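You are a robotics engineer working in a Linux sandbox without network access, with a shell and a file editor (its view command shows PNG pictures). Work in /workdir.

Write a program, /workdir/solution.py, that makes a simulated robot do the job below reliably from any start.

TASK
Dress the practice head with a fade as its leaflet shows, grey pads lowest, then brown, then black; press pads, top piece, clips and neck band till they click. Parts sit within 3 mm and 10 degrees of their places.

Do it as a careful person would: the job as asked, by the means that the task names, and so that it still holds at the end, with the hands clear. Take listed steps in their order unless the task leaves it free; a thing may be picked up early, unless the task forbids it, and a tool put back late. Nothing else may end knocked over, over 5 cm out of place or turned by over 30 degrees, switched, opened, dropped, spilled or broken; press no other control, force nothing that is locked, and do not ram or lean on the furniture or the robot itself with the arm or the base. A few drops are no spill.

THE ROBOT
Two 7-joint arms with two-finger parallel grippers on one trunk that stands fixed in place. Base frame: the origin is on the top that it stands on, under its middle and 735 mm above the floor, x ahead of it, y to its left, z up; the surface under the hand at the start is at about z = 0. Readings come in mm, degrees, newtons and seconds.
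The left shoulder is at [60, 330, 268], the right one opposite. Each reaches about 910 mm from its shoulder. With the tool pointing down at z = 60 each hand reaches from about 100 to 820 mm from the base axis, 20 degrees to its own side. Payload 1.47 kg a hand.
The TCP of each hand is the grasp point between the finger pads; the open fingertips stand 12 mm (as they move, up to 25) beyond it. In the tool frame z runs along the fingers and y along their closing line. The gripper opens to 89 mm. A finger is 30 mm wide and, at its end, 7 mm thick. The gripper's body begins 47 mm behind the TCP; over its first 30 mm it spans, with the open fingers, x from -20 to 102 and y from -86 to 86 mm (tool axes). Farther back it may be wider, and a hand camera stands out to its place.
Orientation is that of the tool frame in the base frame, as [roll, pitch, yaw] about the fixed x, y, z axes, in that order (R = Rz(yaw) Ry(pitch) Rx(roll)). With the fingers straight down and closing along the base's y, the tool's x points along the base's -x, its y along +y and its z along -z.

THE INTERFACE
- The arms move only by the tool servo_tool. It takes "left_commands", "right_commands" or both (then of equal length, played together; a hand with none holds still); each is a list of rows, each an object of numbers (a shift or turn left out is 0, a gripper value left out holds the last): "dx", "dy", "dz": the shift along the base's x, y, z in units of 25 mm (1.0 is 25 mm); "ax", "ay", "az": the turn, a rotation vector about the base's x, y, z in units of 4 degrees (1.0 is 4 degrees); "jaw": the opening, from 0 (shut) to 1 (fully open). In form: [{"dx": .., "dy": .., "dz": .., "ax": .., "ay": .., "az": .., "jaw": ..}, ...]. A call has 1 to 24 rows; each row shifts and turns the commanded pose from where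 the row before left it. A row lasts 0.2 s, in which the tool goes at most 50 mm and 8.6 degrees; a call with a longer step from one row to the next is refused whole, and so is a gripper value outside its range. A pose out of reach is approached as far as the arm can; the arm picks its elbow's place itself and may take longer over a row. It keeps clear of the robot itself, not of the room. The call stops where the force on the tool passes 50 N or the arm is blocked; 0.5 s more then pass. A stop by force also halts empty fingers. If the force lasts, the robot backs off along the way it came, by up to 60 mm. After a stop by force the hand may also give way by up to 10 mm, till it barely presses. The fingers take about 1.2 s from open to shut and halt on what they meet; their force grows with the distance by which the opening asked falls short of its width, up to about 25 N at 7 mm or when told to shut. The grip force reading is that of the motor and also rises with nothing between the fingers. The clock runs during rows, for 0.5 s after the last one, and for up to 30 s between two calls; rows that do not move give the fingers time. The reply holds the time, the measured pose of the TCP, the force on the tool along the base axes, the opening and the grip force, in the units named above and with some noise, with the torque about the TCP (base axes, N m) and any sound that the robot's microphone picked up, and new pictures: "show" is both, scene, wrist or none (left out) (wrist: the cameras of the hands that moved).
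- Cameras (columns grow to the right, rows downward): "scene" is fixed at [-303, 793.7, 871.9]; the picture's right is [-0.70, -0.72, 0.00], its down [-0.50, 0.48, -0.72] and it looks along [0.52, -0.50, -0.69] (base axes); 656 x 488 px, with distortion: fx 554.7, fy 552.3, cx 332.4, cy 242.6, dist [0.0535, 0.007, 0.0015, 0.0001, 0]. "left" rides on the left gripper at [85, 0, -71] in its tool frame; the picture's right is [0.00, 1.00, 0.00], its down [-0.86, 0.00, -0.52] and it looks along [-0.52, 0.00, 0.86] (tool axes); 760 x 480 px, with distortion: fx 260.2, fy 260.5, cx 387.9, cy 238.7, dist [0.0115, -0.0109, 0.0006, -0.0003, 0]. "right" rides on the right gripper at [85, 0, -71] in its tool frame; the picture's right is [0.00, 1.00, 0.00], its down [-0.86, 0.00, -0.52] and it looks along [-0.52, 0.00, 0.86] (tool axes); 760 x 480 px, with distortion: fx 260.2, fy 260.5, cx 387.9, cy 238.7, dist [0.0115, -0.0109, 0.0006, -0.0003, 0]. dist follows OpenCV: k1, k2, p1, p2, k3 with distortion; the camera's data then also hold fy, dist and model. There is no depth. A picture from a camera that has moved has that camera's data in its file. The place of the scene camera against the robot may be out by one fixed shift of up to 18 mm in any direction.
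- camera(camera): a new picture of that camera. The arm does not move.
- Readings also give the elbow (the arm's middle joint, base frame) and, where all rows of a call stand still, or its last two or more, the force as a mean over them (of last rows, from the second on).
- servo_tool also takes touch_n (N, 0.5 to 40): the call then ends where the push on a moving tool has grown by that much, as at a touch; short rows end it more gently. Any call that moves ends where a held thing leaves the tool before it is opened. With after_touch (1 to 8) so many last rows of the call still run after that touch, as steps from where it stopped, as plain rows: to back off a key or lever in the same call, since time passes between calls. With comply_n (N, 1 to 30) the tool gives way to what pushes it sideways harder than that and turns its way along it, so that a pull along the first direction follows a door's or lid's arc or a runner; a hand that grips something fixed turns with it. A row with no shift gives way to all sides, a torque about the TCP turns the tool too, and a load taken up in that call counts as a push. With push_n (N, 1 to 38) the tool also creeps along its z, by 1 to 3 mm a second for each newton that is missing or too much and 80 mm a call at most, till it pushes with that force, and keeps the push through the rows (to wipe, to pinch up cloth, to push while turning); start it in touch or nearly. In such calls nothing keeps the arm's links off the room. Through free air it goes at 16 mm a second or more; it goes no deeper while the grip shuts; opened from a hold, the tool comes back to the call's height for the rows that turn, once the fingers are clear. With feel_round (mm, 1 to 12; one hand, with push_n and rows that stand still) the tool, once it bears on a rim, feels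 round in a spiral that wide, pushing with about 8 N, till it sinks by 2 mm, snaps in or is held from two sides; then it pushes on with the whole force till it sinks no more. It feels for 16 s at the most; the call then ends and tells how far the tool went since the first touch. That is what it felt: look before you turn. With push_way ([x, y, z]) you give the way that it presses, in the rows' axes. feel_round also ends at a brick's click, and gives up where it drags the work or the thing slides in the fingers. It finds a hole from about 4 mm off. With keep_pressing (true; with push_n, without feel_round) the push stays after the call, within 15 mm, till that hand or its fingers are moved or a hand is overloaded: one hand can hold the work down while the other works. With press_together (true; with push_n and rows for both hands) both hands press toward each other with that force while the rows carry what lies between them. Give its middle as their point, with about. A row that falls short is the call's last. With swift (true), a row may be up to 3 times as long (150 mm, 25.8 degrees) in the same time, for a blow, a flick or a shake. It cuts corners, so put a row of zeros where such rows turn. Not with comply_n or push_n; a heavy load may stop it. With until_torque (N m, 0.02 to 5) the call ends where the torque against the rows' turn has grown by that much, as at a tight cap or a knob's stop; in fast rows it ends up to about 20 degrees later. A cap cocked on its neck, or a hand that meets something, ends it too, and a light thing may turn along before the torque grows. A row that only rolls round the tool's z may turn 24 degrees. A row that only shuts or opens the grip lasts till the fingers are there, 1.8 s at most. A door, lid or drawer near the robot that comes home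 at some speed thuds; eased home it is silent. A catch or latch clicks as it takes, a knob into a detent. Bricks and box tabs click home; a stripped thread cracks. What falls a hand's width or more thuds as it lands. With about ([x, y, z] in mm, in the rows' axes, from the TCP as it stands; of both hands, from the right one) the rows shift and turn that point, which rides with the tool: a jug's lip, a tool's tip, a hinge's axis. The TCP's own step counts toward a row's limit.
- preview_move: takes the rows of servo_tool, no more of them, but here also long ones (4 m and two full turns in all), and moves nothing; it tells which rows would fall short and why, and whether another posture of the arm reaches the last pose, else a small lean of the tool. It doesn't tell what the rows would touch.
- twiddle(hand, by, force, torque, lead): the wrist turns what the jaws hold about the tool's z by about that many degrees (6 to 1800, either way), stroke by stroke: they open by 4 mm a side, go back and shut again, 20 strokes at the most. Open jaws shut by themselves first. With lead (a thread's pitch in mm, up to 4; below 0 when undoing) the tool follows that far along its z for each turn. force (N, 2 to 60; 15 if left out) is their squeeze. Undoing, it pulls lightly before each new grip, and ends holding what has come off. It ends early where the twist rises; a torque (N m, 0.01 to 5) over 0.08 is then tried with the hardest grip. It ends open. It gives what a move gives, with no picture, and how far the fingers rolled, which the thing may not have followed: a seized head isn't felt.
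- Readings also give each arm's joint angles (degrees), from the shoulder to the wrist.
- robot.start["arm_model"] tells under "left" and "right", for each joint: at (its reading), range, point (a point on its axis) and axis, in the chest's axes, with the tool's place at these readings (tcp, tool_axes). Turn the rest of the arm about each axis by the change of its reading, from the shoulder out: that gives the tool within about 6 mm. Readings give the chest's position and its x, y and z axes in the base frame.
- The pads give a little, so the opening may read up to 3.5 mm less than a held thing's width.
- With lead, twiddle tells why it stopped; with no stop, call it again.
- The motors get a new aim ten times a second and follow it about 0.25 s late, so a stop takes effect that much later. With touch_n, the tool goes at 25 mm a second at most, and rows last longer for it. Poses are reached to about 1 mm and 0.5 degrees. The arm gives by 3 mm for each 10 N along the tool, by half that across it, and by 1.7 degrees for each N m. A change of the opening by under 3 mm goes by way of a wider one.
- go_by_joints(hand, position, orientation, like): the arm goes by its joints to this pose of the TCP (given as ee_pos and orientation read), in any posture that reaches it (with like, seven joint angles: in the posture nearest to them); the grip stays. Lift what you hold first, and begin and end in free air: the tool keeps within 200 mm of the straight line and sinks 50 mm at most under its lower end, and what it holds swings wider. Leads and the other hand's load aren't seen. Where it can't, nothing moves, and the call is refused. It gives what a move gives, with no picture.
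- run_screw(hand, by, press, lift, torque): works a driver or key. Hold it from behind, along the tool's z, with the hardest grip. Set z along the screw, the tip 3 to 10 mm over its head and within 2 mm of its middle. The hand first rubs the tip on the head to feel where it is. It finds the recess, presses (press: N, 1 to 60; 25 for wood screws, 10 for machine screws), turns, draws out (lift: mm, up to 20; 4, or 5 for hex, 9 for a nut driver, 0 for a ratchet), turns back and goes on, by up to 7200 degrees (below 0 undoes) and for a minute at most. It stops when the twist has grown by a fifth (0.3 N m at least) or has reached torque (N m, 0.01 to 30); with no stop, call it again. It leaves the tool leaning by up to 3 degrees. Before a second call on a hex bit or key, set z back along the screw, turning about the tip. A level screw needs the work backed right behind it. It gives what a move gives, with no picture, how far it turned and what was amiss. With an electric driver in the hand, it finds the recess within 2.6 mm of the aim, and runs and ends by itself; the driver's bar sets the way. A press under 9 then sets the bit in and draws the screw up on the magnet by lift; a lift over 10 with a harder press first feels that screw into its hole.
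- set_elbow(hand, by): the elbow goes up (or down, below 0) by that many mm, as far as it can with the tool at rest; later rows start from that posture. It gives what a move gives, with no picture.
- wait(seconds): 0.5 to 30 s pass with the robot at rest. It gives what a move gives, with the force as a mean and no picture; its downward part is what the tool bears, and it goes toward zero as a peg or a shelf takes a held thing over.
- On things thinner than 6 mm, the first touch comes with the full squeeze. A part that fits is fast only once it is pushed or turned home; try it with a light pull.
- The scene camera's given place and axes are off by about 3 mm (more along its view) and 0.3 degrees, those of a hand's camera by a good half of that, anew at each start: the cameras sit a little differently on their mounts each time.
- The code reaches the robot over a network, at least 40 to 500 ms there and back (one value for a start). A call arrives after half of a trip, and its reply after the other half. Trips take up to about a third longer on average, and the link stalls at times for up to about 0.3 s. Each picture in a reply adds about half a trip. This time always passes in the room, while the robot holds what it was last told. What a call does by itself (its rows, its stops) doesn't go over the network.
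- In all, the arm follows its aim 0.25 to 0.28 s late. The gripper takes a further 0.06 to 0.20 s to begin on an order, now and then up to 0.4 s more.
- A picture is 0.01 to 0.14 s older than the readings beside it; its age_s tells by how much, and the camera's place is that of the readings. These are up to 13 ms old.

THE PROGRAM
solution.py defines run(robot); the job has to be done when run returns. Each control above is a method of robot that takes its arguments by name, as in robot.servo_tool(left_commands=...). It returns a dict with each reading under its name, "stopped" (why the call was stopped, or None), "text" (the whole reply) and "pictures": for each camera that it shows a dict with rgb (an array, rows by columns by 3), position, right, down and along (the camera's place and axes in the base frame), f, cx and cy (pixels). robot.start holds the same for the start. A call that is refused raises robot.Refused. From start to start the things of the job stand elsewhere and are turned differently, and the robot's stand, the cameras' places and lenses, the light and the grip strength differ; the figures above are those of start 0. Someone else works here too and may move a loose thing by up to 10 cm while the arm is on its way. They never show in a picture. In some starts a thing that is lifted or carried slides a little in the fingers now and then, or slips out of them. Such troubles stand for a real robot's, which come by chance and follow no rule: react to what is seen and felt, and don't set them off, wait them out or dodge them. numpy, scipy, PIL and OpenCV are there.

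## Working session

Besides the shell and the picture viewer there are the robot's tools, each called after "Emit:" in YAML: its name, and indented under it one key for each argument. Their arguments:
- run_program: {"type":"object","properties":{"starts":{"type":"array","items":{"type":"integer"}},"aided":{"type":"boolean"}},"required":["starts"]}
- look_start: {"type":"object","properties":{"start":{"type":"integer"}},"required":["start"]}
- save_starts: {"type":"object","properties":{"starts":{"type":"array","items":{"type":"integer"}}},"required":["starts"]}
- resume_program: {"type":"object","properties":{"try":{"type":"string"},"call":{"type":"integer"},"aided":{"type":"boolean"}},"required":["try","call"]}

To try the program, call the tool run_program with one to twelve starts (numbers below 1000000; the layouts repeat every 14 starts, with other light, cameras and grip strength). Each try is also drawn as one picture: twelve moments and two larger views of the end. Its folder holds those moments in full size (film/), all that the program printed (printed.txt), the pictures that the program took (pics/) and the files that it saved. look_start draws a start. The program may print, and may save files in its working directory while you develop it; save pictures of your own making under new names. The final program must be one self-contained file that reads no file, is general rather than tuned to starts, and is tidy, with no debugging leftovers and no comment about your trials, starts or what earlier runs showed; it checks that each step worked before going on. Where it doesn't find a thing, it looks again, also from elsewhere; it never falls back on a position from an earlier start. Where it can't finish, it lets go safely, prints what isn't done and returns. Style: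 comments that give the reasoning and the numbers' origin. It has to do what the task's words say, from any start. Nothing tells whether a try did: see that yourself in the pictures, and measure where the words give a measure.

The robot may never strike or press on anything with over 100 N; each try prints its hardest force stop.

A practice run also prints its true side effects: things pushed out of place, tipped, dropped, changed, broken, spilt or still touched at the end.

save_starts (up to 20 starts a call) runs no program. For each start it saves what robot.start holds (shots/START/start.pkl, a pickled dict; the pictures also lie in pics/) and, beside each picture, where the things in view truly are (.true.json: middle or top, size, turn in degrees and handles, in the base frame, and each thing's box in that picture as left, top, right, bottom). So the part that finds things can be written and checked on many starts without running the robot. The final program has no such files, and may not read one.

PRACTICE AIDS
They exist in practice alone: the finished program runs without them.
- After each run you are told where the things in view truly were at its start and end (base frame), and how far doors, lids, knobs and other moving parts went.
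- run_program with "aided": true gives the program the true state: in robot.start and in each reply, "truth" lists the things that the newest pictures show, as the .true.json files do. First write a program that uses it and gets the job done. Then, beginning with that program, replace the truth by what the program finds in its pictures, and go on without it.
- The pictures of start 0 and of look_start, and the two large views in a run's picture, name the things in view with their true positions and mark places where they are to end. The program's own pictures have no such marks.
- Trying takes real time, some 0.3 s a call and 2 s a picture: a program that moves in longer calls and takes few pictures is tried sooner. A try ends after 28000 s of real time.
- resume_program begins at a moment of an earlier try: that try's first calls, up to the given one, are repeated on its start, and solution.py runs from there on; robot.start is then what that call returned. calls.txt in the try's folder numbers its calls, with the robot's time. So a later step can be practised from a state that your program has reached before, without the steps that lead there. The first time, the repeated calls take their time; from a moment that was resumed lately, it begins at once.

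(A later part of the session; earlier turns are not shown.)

```bash
cd /workdir && cat prog/75_table.py prog/80_plan.py src/a0.py src/a1.py
```

```text
# --------------------------------------------------------------------------- finding the parts

def ramp(values, low, high):
    return np.clip((values - low) / (high - low), 0, 1)


def weighted_blur(image, weight, sigma):
    """Blur that takes in only the weighted pixels, from four times as far where there are none."""
    weight = weight.astype(np.float32)[..., None]
    both = np.concatenate([image * weight, weight], -1)
    both = blur(both, sigma) + 0.02 * blur(both, 4 * sigma) + 1e-4 * both.mean((0, 1))
    return both[..., :-1] / (both[..., -1:] + 1e-12)


def tones(view):
    """Log lightness, warmth (red over blue) and rose (both over green): a change of the light
    only adds a constant to each."""
    return np.log(view.rgb + 12) @ np.float32([[1 / 3, 1, 0.5], [1 / 3, 0, -1], [1 / 3, -1, 0.5]])


def table_in(view, room):
    """The mask of the pixels that see our stretch of the table past the fixtures and the arms."""
    height, width = view.rgb.shape[:2]
    pixels = np.stack(np.meshgrid(np.arange(1.5, width, 4), np.arange(1.5, height, 4)), -1)
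    ways = view.rays(pixels)
    length = view.place[2] / np.maximum(-ways[:, 2], 0.05)
    x, y, _ = carry(inverse(room.head), view.place + ways * length[:, None]).T
    free = ((ways[:, 2] < -0.3) & (x > TABLE_X[0] + 6) & (x < TABLE_X[1] - 6)
            & (y > NEXT_JOB) & (y < TABLE_LEFT - 6))
    ways, length = ways[free], length[free]
    centres, radii = view.arms[:, :3] - view.place, view.arms[:, 3] + 5
    along = ways @ centres.T
    hit = ((along > 0) & ((centres ** 2).sum(1) - along ** 2 < radii ** 2)).any(1)
    gone = np.full(len(ways), 20.0)
    for _ in range(40):  # each ray advances by as much as is surely empty
        going = np.flatnonzero(~hit & (gone < length))
        gaps = room.fixed_distance(view.place + ways[going] * gone[going, None])
        hit[going] = gaps < 2
        gone[going] += np.maximum(gaps, 6)
    free[free] = ~hit
    mask = cv2.resize(free.reshape(pixels.shape[:2]).astype(np.float32), (width, height))
    return (mask > 0.9) & (view.own_hand() == 0)


def fit_outline(view, kind, pose, frame, spread, usable, reaches=(5, 3.5, 2.5, 2.5)):
    """Move a part till its outline lies on the picture's edges. `spread` is how far it may shift
    and turn in the axes of `frame`. Gives the pose and the share of the outline that fits."""
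    tone = blur(tones(view), 0.5)
    if kind.name in COLOURS:
        colour = view.rgb @ np.float32(COLOURS[kind.name]) / np.median(view.rgb)

        def find(pixels, normals):
            return steepest_fall(colour, pixels, normals, reach, 0.03)
    else:
        slope = norm(np.gradient(tone * np.float32([1, 0.7, 1]), axis=(0, 1)), axis=(0, 3))

        def find(pixels, normals):
            return outermost_edge(slope, pixels, normals, reach)

    def moved(trial):
        return frame @ nudge(trial) @ inverse(frame) @ pose

    values = np.zeros(6)
    for reach in reaches:
        points, normals = outline(view, kind.pieces, moved(values))
        pixels = view.project(carry(moved(values), points))
        shown = sample(usable.astype(np.float32), (pixels + 2 * normals)[None])[0] > 0.99
        if shown.sum() < 8:
            return pose, 0.0
        edges = Edges(view, moved(values), points[shown], normals[shown], find)
        values = adjust(lambda trial: edges.misses(moved(trial)), values, spread, reach / 4)
    return moved(values), np.exp(-edges.misses(moved(values)) ** 2 / 2).sum() / edges.sought


COLOURS = {"orange": (1, 0, -1), "pink": (1, -1, 0), "band": (-1, 0, 1)}  # what sets them off
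ON_TABLE = np.array([20, 20, 0, 0, 0, 30.0])  # how a part that lies on the table may move


class Sight:
    """What one picture shows of the loose parts."""

    def __init__(self, view, room):
        self.view, self.open = view, table_in(view, room)
        tone = tones(view)
        # Fine contrast: about 0.003 on the bare table and over 0.025 on any hair.
        busy = blur(abs(blur(tone[..., 0], 0.6) - blur(tone[..., 0], 1.6)), 1.2)
        bare = self.open & (cv2.dilate(busy, disc(3)) < 0.012)
        if bare.any():  # the band and the clips are smooth too, but coloured
            bare &= abs(blur(tone[..., 1], 1.5) - np.median(tone[bare, 1])) < 0.17
        table = cv2.resize(weighted_blur(tone[2::4, 2::4], bare[2::4, 2::4], 4), busy.shape[::-1])
        _, warm, rose = np.moveaxis(blur(tone, 0.7) - table, -1, 0)
        pink, band = ramp(rose, 0.15, 0.35), ramp(-warm, 0.17, 0.3)
        orange = ramp(warm, 0.5, 0.7) * (1 - pink)
        rough = cv2.erode(cv2.dilate(ramp(busy, 0.01, 0.02), disc(2)), disc(4))
        rough = rough * (1 - cv2.dilate(np.max([pink, band, orange], 0), disc(2))) * self.open
        # Against the table, grey hair is 0.15 lighter, black 0.75 darker and brown 0.3 warmer.
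        light, warm, _ = np.moveaxis(weighted_blur(tone - table, rough, 2.5), -1, 0)
        brown, dark = ramp(warm, 0.08, 0.18), ramp(-light, 0.15, 0.35)
        black = rough * (1 - brown) * dark
        self.likeness = {"grey": rough * (1 - brown) * (1 - dark), "brown": rough * brown,
                         "black": black, "top": black, "orange": orange, "pink": pink, "band": band}

    def shows(self, part):
        """False if the part's place is in plain view and it isn't there."""
        covered = self.view.shadow(carry(part.pose, part.kind.pieces)) > 0
        seen = covered & self.open
        return seen.sum() < 30 + 0.5 * covered.sum() or self.likeness[part.kind.name][seen].mean() > 0.4

    def parts(self, kind):
        """The parts of this kind in the picture."""
        like, found = self.likeness[kind.name] * self.open, []
        rest = (blur(like, 1.0) > 0.5).astype(np.uint8)
        footprint = np.prod((kind.high - kind.low)[:2])
        for _ in range(8):
            count, labels, stats, middles = cv2.connectedComponentsWithStats(rest)
            places = [self.view.at_height(middle, 10) for middle in middles[1:]]
            areas = [n * (norm(place - self.view.place) / self.view.focal[0]) ** 2
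                     for n, place in zip(stats[1:, 4], places)]
            if count == 1 or max(areas) < 0.2 * footprint:
                break
            blob = 1 + int(np.argmax(areas))
            part = self.match(kind, like, middles[blob], stats[blob, 2:4].max() // 2)
            covered = self.view.shadow(carry(part.pose, kind.pieces), 3) > 0
            if part.overlap > 0.5 and rest[covered].any():
                found.append(part)
                rest[covered] = 0
            else:
                rest[labels == blob] = 0
        return found

    def match(self, kind, like, pixel, play):
        """The part near a pixel whose silhouette overlaps best with its likeness."""
        view, best = self.view, (-1, None)
        middle = carry(kind.lying, kind.pieces.mean((0, 1)))
        place = view.at_height(pixel, middle[2])
        size = norm(kind.high - kind.low) * view.focal[0] / carry(inverse(view.pose), place)[2]
        half = int(min(0.75 * size, 200)) + 6
        corner = np.round(pixel) - half

        def window(image):
            move = np.c_[np.eye(2), play - corner]
            return cv2.warpAffine(image.astype(np.float32), move, (2 * (half + play),) * 2)

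        like, counted = window(like), 0.3 + 0.7 * window(self.open)
        for yaw in range(0, 180 if kind.symmetric else 360, 12):
            pose = shift(*place) @ turn("z", yaw) @ shift(*-middle) @ kind.lying
            stamp = np.zeros((2 * half,) * 2, np.float32)
            for piece in np.round(view.project(carry(pose, kind.pieces)) - corner).astype(np.int32):
                cv2.fillConvexPoly(stamp, cv2.convexHull(piece), 1)
            ring = cv2.dilate(stamp, disc(2 + half // 10)) - stamp
            inside, area, outside = (cv2.matchTemplate(image, mask, cv2.TM_CCORR) for image, mask
                                     in ((like, stamp), (counted, stamp), (like, ring)))
            _, overlap, _, at = cv2.minMaxLoc(inside / (area + 1.5 * outside + 1))
            if overlap > best[0]:
                best = (overlap, shift(*view.at_height(pixel + at - play, middle[2]) - place) @ pose)
        # The outline then settles the pose, and which end is the wide one.
        frame = shift(*best[1][:2, 3])
        ends = [best[1]] + [shift(*carry(best[1] @ inverse(kind.lying), middle))
                            @ turn("z", heading(best[1]) + 180) @ shift(*-middle) @ kind.lying] * (
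                                kind.name in ("grey", "black"))
        fits = [fit_outline(view, kind, pose, frame, ON_TABLE, self.open) for pose in ends] if best[0] > 0.5 else [(best[1], 0)]
        part = Part(kind, max(fits, key=lambda fit: fit[1])[0])
        part.overlap, part.fit = best[0], max(fit[1] for fit in fits)
        part.lead = part.fit - min(fit[1] for fit in fits) if len(fits) > 1 else 1
        return part


# ------------------------------------------------------------------------------ choosing grasps

def line_of(pose, way, length):
    """Poses along a straight line from a pose."""
    return [shift(*np.multiply(way, d)) @ pose for d in np.linspace(0, length, 5)]


LIFT = 90.0  # from a part on the table back to where the hand looks at it
STAND_OFF = 60.0  # from a part's place back to where the approach begins


def pick_station(hand, part, pose, grasp):
    """Where the arm stands to take or put down a part at this pose, as Planner.station."""
    tool = pose @ grasp.tool
    poses = line_of(tool, -tool[:3, 2], LIFT)
    tips, own = tip_balls(grasp.opening), part.kind.balls
    held = carry(inverse(grasp.tool), own[:, :3])
    room = min((hand.room.distance(np.array([carry(p, tips[:, :3]) for p in poses]), part)
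                - tips[:, 3]).min(),
               (hand.room.distance(np.array([carry(p, held) for p in poses[1:]]), part)
                - own[:, 3]).min())
    found = hand.station(poses, grasp.opening, part) if room > -2 else None
    return found and (found[0], found[1] + 2 * min(room - 5, 0))


def mount_station(hand, seat, held):
    """Where the arm stands to press on a part that lies at `held` in the tool frame."""
    return hand.station(line_of(seat @ inverse(held[0]), seat[:3, 2], STAND_OFF), held[1], "head")


import pickle
np.set_printoptions(precision=1,suppress=True,linewidth=200)
NAMES={'stubble pad':'grey','short hair pad':'brown','long hair pad':'black','top hair piece':'top','orange claw clip':'orange','pink claw clip':'pink','neck band':'band'}
def truth_part(t):
    k=KINDS[NAMES[t['name']]]; p=turn('z',t['yaw'])@k.lying; c=carry(p,(k.low+k.high)/2)
    return Part(k,shift(t['centre'][0]-c[0],t['centre'][1]-c[1])@p)
SEATS=[(n,on_skull(l,c)) for n,l in ROWS.items() for c in COLUMNS]+[('top',STUD_FRAMES[-1])]+[(n,STUD_FRAMES[-1]@t) for n,t in TUFTS.items()]+[('band',NECK)]
LOG=[]
def pic(h,name,**extra):
    r=h.robot.camera(camera=h.name); P=dict(r['pictures'][h.name]); v=View(P,h.skew,h.gap)
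    P.update(name=name,hand=h.name,truth=r.get('truth'),gap=h.gap,skew=h.skew,head=h.head,**extra)
    cv2.imwrite(name+'.png',P.pop('rgb')[...,::-1]); LOG.append(P); pickle.dump(LOG,open('log.pkl','wb')); v.truth=r.get('truth')
    return v
def gaze(target,distance,yaw,pitch):
    R=turn('z',yaw)@turn('y',pitch)@DOWN
    return shift(*(target-carry(R@MOUNT,[0,0,distance])))@R
def st(h,ref,tag):
    e=six_of(inverse(ref[0])@h.pose@ref[1]); a=six_of(inverse(ref[0])@h.aim@ref[1])
    ex=' | '.join(x[:110] for x in h.text.split('\n') if not x.startswith(('left_','right_','chest','time','left joints','right joints')))
    print(f' {tag} aim={a[:3]} p={e} F={h.force@ref[0][:3,:3]} gap={h.gap}',ex.replace('the force on the tool changed by as much as was asked','TOUCH')[:230])
def calibrate(h,head):
    V=[]; t=carry(head,[0,0,205]); d=t[:2]-h.arm.base[:2,3]; y0=np.degrees(np.arctan2(d[1],d[0]))+180
    for i,(yaw,pitch) in enumerate(((-100,0),(-20,31),(30,-5),(110,0))):
        r=h.station([gaze(t,260,y0+yaw,pitch)],88)
        if r: h.travel(r[0]); V.append(pic(h,f'cal_{h.name}{i}'))
    h.head,h.skew,share=measure_head(V,head); print(h.name,len(V),six_of(h.head),six_of(h.skew).round(2).tolist(),share)
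    return V
def setup(robot):
    room=Room(); Hs=[Hand(robot,n,room) for n in HANDS]; Hs[0].other,Hs[1].other=Hs[1],Hs[0]
    V=[View(robot.start['pictures'][n],gap=88) for n in HANDS]
    room.head,_=spot_head(V); room.leaflet=spot_leaflet(V,room.head)
    room.parts=[truth_part(t) for t in robot.start['truth'] if t['name'] in NAMES]
    for h in Hs: V+=calibrate(h,room.head)
    room.leaflet=spot_leaflet(V,room.head); print('leaflet',six_of(room.leaflet))
    pickle.dump(dict(start={k:v for k,v in robot.start.items() if k!='pictures'},head=room.head,leaflet=room.leaflet,hands=[(h.head,h.skew,h.bias) for h in Hs]),open('state.pkl','wb'))
    return room,Hs
def choose(room,Hs,name,seat):
    best=None
    for h in Hs:
        for g in KINDS[name].grasps:
            m=g.mounts and mount_station(h,h.head@seat,(inverse(g.tool),g.width+8))
            if not m: continue
            for part in room.parts:
                if part.kind.name!=name: continue
                for flip in (0,180)[:1+part.kind.symmetric]:
                    base=m[1]-abs(g.lean)*.6-3*(abs(h.joints-h.rest).max()<5)
                    if best and base<best[0]: continue
                    p=pick_station(h,part,part.pose@turn('z',flip),g)
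                    if p and (not best or base+p[1]>best[0]): best=(base+p[1],h,g,part,flip,p[0])
    return best
def fetch(room,Hs,name,seat,tag):
    c=choose(room,Hs,name,seat)
    if not c: print('no way for',tag); return
    sc,h,g,part,flip,q=c; print('==',tag,h.name,'lean',g.lean,'score %.0f'%sc,q)
    h.travel(q); v=pic(h,tag+'_pre')
    t=min((t for t in v.truth if NAMES.get(t['name'])==name),key=lambda t:norm(t['centre']-part.pose[:3,3])); part.pose=truth_part(t).pose@turn('z',flip)
    T=part.pose@g.tool; ref=(part.pose,inverse(g.tool))
    h.move((T@shift(z=-45),20),gap=g.opening,hold=2); h.move((T@shift(z=-6),10),(T,2)); st(h,ref,'down'); h.grip(0); st(h,ref,'shut')
    h.move((T@shift(z=-LIFT),20)); pic(h,tag+'_held',held=inverse(g.tool)); room.parts.remove(part)
    h.load=np.c_[carry(inverse(g.tool),part.kind.balls[:,:3]),part.kind.balls[:,3]]
    S=h.head@seat; h.travel(mount_station(h,S,(inverse(g.tool),g.width+8))[0]); pic(h,tag+'_over',held=inverse(g.tool))
    return h,g,S
def press(h,g,S,tag,name,off=(0,0)):
    ref=(S,inverse(g.tool)); h.heard=[]
    at=lambda z:S@shift(*off,z)@g.tool
    far=22 if name in TUFTS else 12
    h.move((at(far+6),15),(at(far),2),hold=1); st(h,ref,'near'); F0=h.force
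    h.move((at(-3),1.2),touch_n=4); st(h,ref,'touch')
    for i in range(6):
        if 'snap' in h.heard or (h.force-F0)@S[:3,2]>10: break
        h.move((shift(*-1.2*S[:3,2])@h.aim,2),hold=2); st(h,ref,'step')
    if 'snap' not in h.heard:
        h.servo([{'dx':0.}]*3,push_n=12,feel_round=5,push_way=(-S[:3,2]).tolist()); h.aim=h.pose; st(h,ref,'feel')
    h.grip(g.width+9); st(h,ref,'open'); h.load=h.load[:0]
    h.move((at(15),5),(at(STAND_OFF),15)); st(h,ref,'back'); v=pic(h,tag+'_after',seat=S)
    t=min((t for t in v.truth if NAMES.get(t['name'])==name),key=lambda t:norm(t['centre']-S[:3,3]),default=None)
    if t: print(' truth',carry(inverse(S),t['centre']),t['yaw'],t['tilt'])
def resume(robot,d):
    S=pickle.load(open(f'/workdir/runs/{d}/state.pkl','rb'))
    print('start keys',[k for k in robot.start if not k.startswith(('left','right'))])
    now=robot.wait(seconds=0.5); s=dict(S['start']); s.update(now); s['pictures']=pickle.load(open('/workdir/shots/0/start.pkl','rb'))['pictures']; robot.start=s
    room=Room(); Hs=[Hand(robot,n,room) for n in HANDS]; Hs[0].other,Hs[1].other=Hs[1],Hs[0]; room.head,room.leaflet=S['head'],S['leaflet']
    for h,x in zip(Hs,S['hands']): h.head,h.skew,h.bias=x; h.note(s); h.aim=h.pose
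    room.parts=[truth_part(t) for t in S['start']['truth'] if t['name'] in NAMES]
    return room,Hs
def run(robot):
    room,Hs=setup(robot)
    for i,(name,seat) in enumerate(SEATS):
        tag=f'{i:02d}{name}'
        r=fetch(room,Hs,name,seat,tag)
        if r: press(*r,tag,name)
    for h in Hs: h.park()
```

```bash
cd /workdir && cat dev.py fake.py t_det.py geo.py sub.py; ls runs runs/009_start0
```

```text
from lib import *
import pickle,time,geo
from scipy.optimize import least_squares
np.set_printoptions(precision=2,suppress=True,linewidth=200)
def outline_ix(view,W,spacing=2.):
    """outline with linear weights on flattened corners"""
    # trick: recover (piece,a,b,share) by tagging
    flat=view.project(W); origin,far=flat.min((0,1))-3,flat.max((0,1))+3; zoom=4.
    mask=np.zeros(np.ceil((far-origin)*zoom).astype(int)[::-1],np.uint8); edges=[]
    for index,corners in enumerate(flat):
        hull=cv2.convexHull(corners.astype(np.float32),returnPoints=False).ravel()
        cv2.fillConvexPoly(mask,np.round((corners[hull]-origin)*zoom).astype(np.int32),1)
        edges.append(np.c_[np.full(len(hull),index),hull,np.roll(hull,-1)])
    piece,a,b=np.concatenate(edges).T; way=flat[piece,b]-flat[piece,a]; ends=np.cumsum(norm(way,axis=1)); marks=np.arange(spacing/2,ends[-1],spacing); edge=np.searchsorted(ends,marks)
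    piece,a,b,way=piece[edge],a[edge],b[edge],way[edge]; length=norm(way,axis=1,keepdims=True); share=1-(ends[edge]-marks)[:,None]/length; normals=way[:,::-1]*[1,-1]/length
    beyond=np.round((flat[piece,a]+share*way-origin)*zoom+1.8*normals).astype(int); free=mask[beyond[:,1],beyond[:,0]]==0
    piece,a,b,share=piece[free],a[free],b[free],share[free]
    return (lambda W:W[piece,a]*(1-share)+W[piece,b]*share),normals[free]
def shapefit(V,model,x,find,spread,Ls=(7,5,4,3,3,3)):
    """model(x,i)->world pieces for view i"""
    x=np.array(x,float); x0=x.copy()
    for L in Ls:
        O=[]
        for i,v in enumerate(V):
            W=model(x,i); g,n=outline_ix(v,W); uv=v.project(g(W)); t=find(v,uv,n,L); ok=np.isfinite(t)&(sample(v.own_hand(),uv[None],1)[0]==0); O.append((i,v,g,ok,uv+n*t[:,None],n))
        res=lambda d:np.concatenate([((v.project(g(model(x0+d,i)))-q)*n).sum(1)[ok] for i,v,g,ok,q,n in O])
        x=x0+adjust(res,x-x0,np.array(spread,float),L/6)
    print(x,'med',np.median(abs(res(x-x0))).round(2)); return x,O
def crop(v,pts,extra=None,sz=420,gamma=.6,margin=20,text=None):
    c=(pts.min(0)+pts.max(0))/2; S=sz/(np.ptp(pts,axis=0).max()+margin)
    M=np.array([[S,0,sz/2-c[0]*S],[0,S,sz/2-c[1]*S]]); im=cv2.warpAffine(v.rgb[...,::-1].copy(),M,(sz,sz),flags=cv2.INTER_CUBIC); im=(255*(im.clip(0,255)/255)**gamma).astype(np.uint8)
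    for u in pts: cv2.circle(im,tuple(np.round(M@[*u,1]).astype(int).tolist()),1 if sz>250 else 0,(0,0,255),-1)
    if extra is not None:
        for u in extra: cv2.circle(im,tuple(np.round(M@[*u,1]).astype(int).tolist()),0,(0,255,0),-1)
    if text: cv2.putText(im,text,(3,12),0,.4,(0,255,255),1)
    return im
def sheet(ims,cols=4,out='v/a.jpg'):
    ims=list(ims)
    while len(ims)%cols: ims.append(ims[0]*0)
    cv2.imwrite(out,np.vstack([np.hstack(ims[i:i+cols]) for i in range(0,len(ims),cols)]))
def cells(G): return np.array([G[i:i+2,j:j+2].reshape(8,3) for i in range(G.shape[0]-1) for j in range(G.shape[1]-1)])
NAMES={'stubble pad':'grey','short hair pad':'brown','long hair pad':'black','top hair piece':'top','orange claw clip':'orange','pink claw clip':'pink','neck band':'band'}
def truth_part(t):
    k=KINDS[NAMES[t['name']]]; p=turn('z',t['yaw'])@k.lying; c=carry(p,(k.low+k.high)/2)
    return Part(k,shift(t['centre'][0]-c[0],t['centre'][1]-c[1])@p)
def mkview(P,skew=None):
    v=View(P,P['skew'] if skew is None else skew,P['gap']); v.P=P; return v
CENTRE={'grey':(0,-1.9,2.4),'brown':(0,0,4.6),'black':(0,1.9,7),'top':(0,17.4,4.6),'orange':(0,0,1.7),'pink':(0,0,1.7),'band':(0,0,-23.6)}
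def truth_part(t):
    k=KINDS[NAMES[t['name']]]; p=turn('z',t['yaw'])@k.lying; c=carry(p,CENTRE[k.name])
    return Part(k,shift(t['centre'][0]-c[0],t['centre'][1]-c[1])@p)
def arms_of(s,gap=88):
    out=[]
    for h in HANDS:
        a=Arm(s,h); c,r=a.balls(np.array(s[h+'_joint angles'])*a.sign,hand_balls(gap)); out.append(np.c_[c[0],r])
    return out
def err(p,truth):
    T=[truth_part(t) for t in truth if NAMES.get(t['name'])==p.kind.name]
    if not T: return np.full(3,999.)
    t=min(T,key=lambda t:norm(t.pose[:3,3]-p.pose[:3,3])); e=carry(inverse(t.pose),p.pose[:3,3]); a=wrap(heading(p.pose)-heading(t.pose))
    if p.kind.symmetric: a=wrap(2*a)/2
    return np.r_[e[:2],a]
"""kinematic stand-in robot for dry runs"""
import pickle,numpy as np,json,glob
from scipy.spatial.transform import Rotation as Rot
import lib
class Fake:
    class Refused(Exception): pass
    def __init__(s,k):
        s.start=pickle.load(open(f'/workdir/shots/{k}/start.pkl','rb')); s.truth=pickle.load(open('/workdir/heads.pkl','rb'))[k][1]; s.start['truth']=s.truth
        s.arm={h:lib.Arm(s.start,h) for h in lib.HANDS}; s.q={h:np.array(s.start[h+'_joint angles'])*s.arm[h].sign for h in lib.HANDS}; s.gap={h:88 for h in lib.HANDS}; s.t=0; s.n=0
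    def reply(s,text=''):
        r={'stopped':None,'text':text,'time':s.t}; s.n+=1
        for h in lib.HANDS:
            T=s.arm[h].frames(s.q[h])[0,7]
            r.update({h+'_ee_pos':T[:3,3].tolist(),h+'_orientation':Rot.from_matrix(T[:3,:3]).as_euler('xyz',degrees=True).tolist(),h+'_joint angles':(s.q[h]*s.arm[h].sign).tolist(),h+'_ft_force':[0,0,0],h+'_finger_gap':s.gap[h]})
        return r
    def go_by_joints(s,hand,position,orientation,like):
        q=np.array(like)*s.arm[hand].sign; s.t+=1.2+abs(q-s.q[hand]).max()/55; s.q[hand]=q; return s.reply()
    def servo_tool(s,left_commands=None,right_commands=None,**kw):
        h='left' if left_commands else 'right'; rows=left_commands or right_commands; T=s.arm[h].frames(s.q[h])[0,7]
        assert len(rows)<=24
        for r in rows:
            T=T.copy(); T[:3,3]+=[25*r.get(k,0) for k in('dx','dy','dz')]; T[:3,:3]=Rot.from_rotvec([4*r.get(k,0) for k in('ax','ay','az')],degrees=True).as_matrix()@T[:3,:3]
            q=s.arm[h].follow(s.q[h],[T,T])[0,-1]; assert np.isfinite(q).all(); s.q[h]=q; s.t+=.2
            if 'jaw' in r: s.gap[h]=max(r['jaw']*89,30)
        s.t+=.6; return s.reply('heard: snap' if 'touch_n' in kw else '')
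    def camera(s,camera): return {'pictures':{camera:s.start['pictures'][camera]},'truth':s.truth}
from dev import *
import sys
H=pickle.load(open('heads.pkl','rb')); LF=pickle.load(open('leaflets.pkl','rb')); ims=[]; E={}
for k in map(int,sys.argv[1:]):
    s=pickle.load(open(f'shots/{k}/start.pkl','rb')); room=Room(); room.head=H[k][0]; room.leaflet=LF[k]; A=arms_of(s); got=set()
    for i,h in enumerate(HANDS):
        v=View(s['pictures'][h],gap=88); v.arms=np.r_[A[i][:len(ARM_BALLS)-3],A[1-i]]; t=time.time(); S=Sight(v,room); t1=time.time()-t
        im=(255*(v.rgb[...,::-1]/255)**.7*(.45+.55*S.open[...,None])).astype(np.uint8).copy()
        for kind in KINDS.values():
            for p in S.parts(kind):
                e=err(p,H[k][1]); bad=norm(e[:2])>9 or abs(e[2])>12
                if bad: print(k,h,kind.name,p.pose[:2,3].round(),e.round(),'ov %.2f fit %.2f lead %.2f d %d'%(p.overlap,p.fit,p.lead,norm(p.pose[:3,3]-v.place)))
                else: E.setdefault(kind.name,[]).append([p.overlap,p.fit,p.lead,norm(e[:2]),abs(e[2])])
                c,_=cv2.findContours(v.shadow(carry(p.pose,kind.pieces),1),cv2.RETR_LIST,cv2.CHAIN_APPROX_NONE); cv2.drawContours(im,c,-1,(0,0,255) if bad else (0,255,0),1)
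        ims.append(im[:330])
print(t1,time.time()-t)
for n,e in E.items(): print(n,len(e),np.percentile(e,10,axis=0),np.median(e,0))
sheet(ims[:6],2)
import pickle,numpy as np,cv2,json
from scipy.spatial.transform import Rotation as Rot
from scipy.optimize import least_squares
np.set_printoptions(precision=2,suppress=True,linewidth=200)
def rx(a): return Rot.from_euler('x',a,degrees=True).as_matrix()
def ry(a): return Rot.from_euler('y',a,degrees=True).as_matrix()
def rz(a): return Rot.from_euler('z',a,degrees=True).as_matrix()
def rv(v): return Rot.from_rotvec(v,degrees=True).as_matrix()
def load(d):
    L={p['name']:p for p in pickle.load(open(d+'/log.pkl','rb'))}
    for n,p in L.items(): p['rgb']=cv2.imread(f'{d}/{n}.png')[...,::-1].copy()
    return L
def campose(P,cal=None):
    R=np.array([P['right'],P['down'],P['along']]).T; u,_,v=np.linalg.svd(R); R=u@v; p=np.array(P['position'],float)
    if cal is not None: p=p+R@cal[:3]; R=R@rv(cal[3:6])
    return p,R
def proj(P,X,cal=None):
    p,R=campose(P,cal); c=(np.asarray(X,float)-p)@R; x=c[...,0]/c[...,2]; y=c[...,1]/c[...,2]
    k1,k2,p1,p2,k3=P['dist']; r=x*x+y*y; g=1+r*(k1+r*(k2+r*k3))
    return np.stack([P['f']*(x*g+2*p1*x*y+p2*(r+2*x*x))+P['cx'],P['fy']*(y*g+p1*(r+2*y*y)+2*p2*x*y)+P['cy']],-1)
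def rays(P,uv,cal=None):
    p,R=campose(P,cal); K=np.array([[P['f'],0,P['cx']],[0,P['fy'],P['cy']],[0,0,1.]])
    n=cv2.undistortPoints(np.asarray(uv,float).reshape(-1,1,2),K,np.array(P['dist'],float)).reshape(-1,2)
    d=np.c_[n,np.ones(len(n))]@R.T
    return p,d/np.linalg.norm(d,axis=1)[:,None]
def tri(obs):
    A=np.zeros((3,3));b=np.zeros(3)
    for p,d in obs:
        d=d.ravel();M=np.eye(3)-np.outer(d,d);A+=M;b+=M@p
    return np.linalg.solve(A,b)
def sub(f,a,b):
    s=open(f).read(); assert a in s,(f,a); open(f,'w').write(s.replace(a,b,1))
runs:
002_start0
003_start0
004_start0
005_start0
006_start0
007_start0
008_start0
009_start0

runs/009_start0:
00grey_after.png
00grey_held.png
00grey_over.png
00grey_pre.png
01grey_after.png
01grey_held.png
01grey_over.png
01grey_pre.png
02grey_after.png
02grey_held.png
02grey_over.png
02grey_pre.png
03brown_after.png
03brown_held.png
03brown_over.png
03brown_pre.png
04brown_after.png
04brown_held.png
04brown_over.png
04brown_pre.png
06black_after.png
06black_held.png
06black_over.png
06black_pre.png
07black_after.png
07black_held.png
07black_over.png
07black_pre.png
08black_after.png
08black_held.png
08black_over.png
08black_pre.png
09top_after.png
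09top_held.png
09top_over.png
09top_pre.png
10orange_after.png
10orange_held.png
10orange_over.png
10orange_pre.png
11pink_after.png
11pink_held.png
11pink_over.png
11pink_pre.png
12band_after.png
12band_held.png
12band_over.png
12band_pre.png
cal_left0.png
cal_left1.png
cal_left2.png
cal_left3.png
cal_right0.png
cal_right1.png
cal_right3.png
calls.txt
film
film.png
log.pkl
pics
printed.txt
solution.py
state.pkl
```

```bash
cd /workdir && python3 -c "
import cv2,numpy as np
d='runs/009_start0/'
n=['cal_left1','cal_right1','01grey_pre','01grey_held','04brown_over','12band_after']
ims=[cv2.imread(d+x+'.png') for x in n]
cv2.imwrite('v/a.jpg',np.vstack([np.hstack(ims[i:i+2]) for i in (0,2,4)]))
"; head -c 5000 runs/009_start0/printed.txt
```

```text
left 4 [374.3 144.9   0.1  -0.   -0.   -0.2] [-0.23, -0.8, 1.02, 0.01, 0.01, 0.07] 0.9303135888501742
right 3 [375.2 145.    0.7  -0.    0.    0.1] [-1.02, 0.66, -2.88, 0.09, -0.0, -0.01] 0.8729166666666667
leaflet [ 504. -138.    0.    0.    0.    0.]
== 00grey left lean -36 score -46 [ 75.4  18.8 -22.8 117.5  14.7  81.3   7.8]
 down aim=[-0. -0.  0.] p=[ 0.6 -0.3 -0.7 -0.1  0.2 -0. ] F=[-1.3  0.1  1. ] gap=56.7 
 shut aim=[-0. -0.  0.] p=[-0.7 -0.7  1.  -0.  -0.   0. ] F=[-0.2 -0.7  4. ] gap=43.1 
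REFUSED [  7.5 -13.4  51.6 139.9  77.6  14.1 -73.3] [ -28.3  -30.4   90.6  151.3  110.5  -18.9 -114.8]
REFUSED [ -27.8  -28.    90.4  152.3  105.7  -20.7 -110.5] [ -64.2  -47.3  129.5  162.7  143.3  -51.9 -156.4]
REFUSED [ -46.9  -35.7  110.9  158.1  121.8  -37.6 -130.8] [ -64.2  -47.3  129.5  162.7  143.3  -51.9 -156.4]
REFUSED [ -46.9  -35.7  110.9  158.1  121.8  -37.6 -130.8] [ -64.2  -47.3  129.5  162.7  143.3  -51.9 -156.4]
 near aim=[ 0.  0. 12.] p=[-0.   0.5 12.7  0.1 -0.1  0.1] F=[-0.8 -0.6  0.5] gap=43.1 
 touch aim=[0.  0.  8.9] p=[-0.5  0.   8.9  0.1 -0.   0.2] F=[ 0.1 -0.6  0.8] gap=43.1 stopped in row 5 (left hand): TOUCH; the commanded pose now li
 step aim=[0.  0.  7.7] p=[-0.4 -0.5  8.7  0.  -0.2  0.1] F=[ 0.9 -2.4  2.5] gap=43.1 
 step aim=[0.  0.  6.5] p=[-0.6 -1.2  7.9 -0.  -0.   0. ] F=[-1.8 -3.1  5.2] gap=43.1 
 step aim=[0.  0.  5.3] p=[-0.7 -1.4  7.6 -0.  -0.   0. ] F=[-2.6 -2.4  4.9] gap=43.1 
 step aim=[-0.   0.   4.1] p=[-1.1 -1.8  6.9 -0.1 -0.2  0. ] F=[-2.5 -3.1  8.9] gap=43.1 
 step aim=[-0.   0.   2.9] p=[-1.6 -2.1  3.2 -0.   0.1 -0.1] F=[-4.  -4.3  2.4] gap=43.1 
 step aim=[-0.   0.   1.7] p=[-1.9 -2.2  2.2 -0.1 -0.  -0.1] F=[-3.  -5.4  3. ] gap=43.1 heard: snap
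 open aim=[-0.   0.   1.7] p=[-1.9 -2.3  2.2 -0.1 -0.  -0. ] F=[-1.   0.4  0.4] gap=52.0 
 back aim=[ 0.  0. 60.] p=[ 1.9 -0.9 59.5 -0.2  0.  -0. ] F=[ 0.2  0.1 -0.1] gap=52.0 
 truth [-0.5 -0.8  2.2] -106.0 61
== 01grey left lean 0 score -12 [ -88.6   28.1  124.9  153.   148.3  -49.7 -108.1]
 down aim=[ 0. -0.  0.] p=[ 0.1 -0.1  0.3  0.  -0.  -0.1] F=[-0.2 -0.1  0.1] gap=57.5 
 shut aim=[ 0. -0.  0.] p=[ 0.1 -0.1  0.4  0.  -0.  -0.1] F=[-0.5  0.6 -0. ] gap=42.9 
 near aim=[ 0.  0. 12.] p=[-0.4 -0.2 12.  -0.1  0.1 -0.2] F=[-0.2 -0.  -0.3] gap=42.9 
 touch aim=[-0.   0.   8.2] p=[-0.2 -0.4  8.2 -0.1  0.1 -0.2] F=[ 0.2 -0.4  2.4] gap=42.9 stopped in row 7 (left hand): TOUCH; the commanded pose now li
 step aim=[-0.  0.  7.] p=[ 0.1 -0.7  7.5 -0.2  0.  -0.1] F=[-0.1 -3.   3.8] gap=42.9 
 step aim=[0.  0.  5.8] p=[-0.1 -0.9  7.2 -0.3  0.1 -0.2] F=[-1.1 -2.6  4.8] gap=42.9 
 step aim=[0.  0.  4.6] p=[-0.1 -1.8  4.7 -0.4  0.1 -0.2] F=[-1.  -4.7  2.8] gap=42.9 
 step aim=[-0.   0.   3.4] p=[-0.2 -1.8  3.6 -0.5  0.1 -0.2] F=[-1.2 -6.3  2.9] gap=42.9 
 step aim=[-0.   0.   2.2] p=[-0.4 -2.2  1.6 -0.1  0.2 -0.2] F=[ 0.1 -6.   0. ] gap=42.9 heard: snap
 open aim=[-0.   0.   2.2] p=[-0.4 -2.3  1.5 -0.1  0.1 -0.2] F=[-0.6 -0.2 -0.5] gap=51.6 
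 back aim=[-0.  0. 60.] p=[-1.4 -1.3 58.6 -0.1  0.1 -0.2] F=[ 0.3 -0.   0.5] gap=51.6 
 truth [ 0.1 -1.1  2.6] -90.0 49
== 02grey left lean 0 score -15 [-45.8  54.1 -19.3  56.1  17.5  72.9 145.1]
 down aim=[0. 0. 0.] p=[ 0.4 -0.4  0.4  0.1  0.1 -0.2] F=[-0.2  0.4  0.3] gap=56.7 
 shut aim=[0. 0. 0.] p=[ 0.2 -0.4  0.3  0.1  0.1 -0.2] F=[-0.1 -0.   0.8] gap=42.8 
 near aim=[ 0. -0. 12.] p=[-0.4 -0.  12.1  0.   0.1 -0.3] F=[-0.2  0.2  0.1] gap=42.8 
 touch aim=[ 0.  -0.   7.9] p=[-0.4  0.5  7.9 -0.   0.1 -0.2] F=[-0.4 -0.8  1.3] gap=42.8 stopped in row 7 (left hand): TOUCH; the commanded pose now li
 step aim=[ 0.  -0.   6.7] p=[-0.   0.3  7.8  0.   0.  -0.2] F=[-0.9 -0.2  3.9] gap=42.8 
 step aim=[ 0.  -0.   5.5] p=[-0.1 -0.1  7.9  0.  -0.1 -0.2] F=[ 0.2 -0.7  5.9] gap=42.8 
 step aim=[ 0.  -0.   4.3] p=[ 0.8 -1.3  6.1 -0.2  0.  -0.3] F=[-0.3 -3.7  5.1] gap=42.8 
 step aim=[ 0.  -0.   3.1] p=[ 0.4 -1.8  3.6 -0.2  0.1 -0.4] F=[ 0.5 -5.5  1.5] gap=42.8 
 step aim=[ 0.  -0.   1.9] p=[ 0.4 -1.7  2.3 -0.2 -0.1 -0.4] F=[ 0.8 -4.4  1.8] gap=42.8 
 step aim=[ 0.  -0.   0.7] p=[ 0.8 -2.2  1.2 -0.1  0.1 -0.4] F=[ 1.9 -6.8  3.9] gap=42.8 heard: snap
 open aim=[ 0.  -0.   0.7] p=[ 0.8 -2.3  1.2 -0.   0.2 -0.3] F=[-0.5  0.5 -0.5] gap=51.6 
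 back aim=[ 0. -0. 60.] p=[-1.5 -0.9 60.6  0.2  0.1 -0. ] F=[ 0.2 -0.2  0.1] gap=51.6 
 truth [ 0.6 -0.6  2.1] -74.0 61
== 03brown left lean 0 score -4 [101.6 -25.3 -66.6 144.9 -30.7  50.1  33. ]
 down aim=[0. 0. 0.] p=[-0.1 -0.5 -0.1 -0.2  0.1 -0.1] F=[-0.3 -0.4  0.6] gap=59.6 
 shut aim=[0. 0. 0.] p=[ 0.1 -0.3  0.1 -0.2  0.1 -0.1] F=[-0.2  0.1  0. ] gap=46.8 
REFUSED [ 42.6 -22.3 -15.5 144.8  55.9  -4.3  -4.3] [ -8.8 -23.5  29.7 144.  142.4 -57.5 -42. ]
REFUSED [ 42.6 -22.3 -15.5 144.8  55.9  -4.3  -4.3] [ 16.9 -22.9   7.1 144.4  99.1 -30.9 -23.2]
 near aim=[-0. -0. 12.] p=[ 0.2 -0.7 12.9 -0.  -0.1 -0. ] F=[-0.9  0.2 -0.1] gap=46.8 
 touch aim=[-0.  -0.   0.9] p=[ 0.5 -0.3  0.9 -0.1 -0.2 -0. ] F=[ 1.5 -0.4 -2.1] gap=46.8 heard: snap | stopped in row 11 (left hand): TOUCH; the
```

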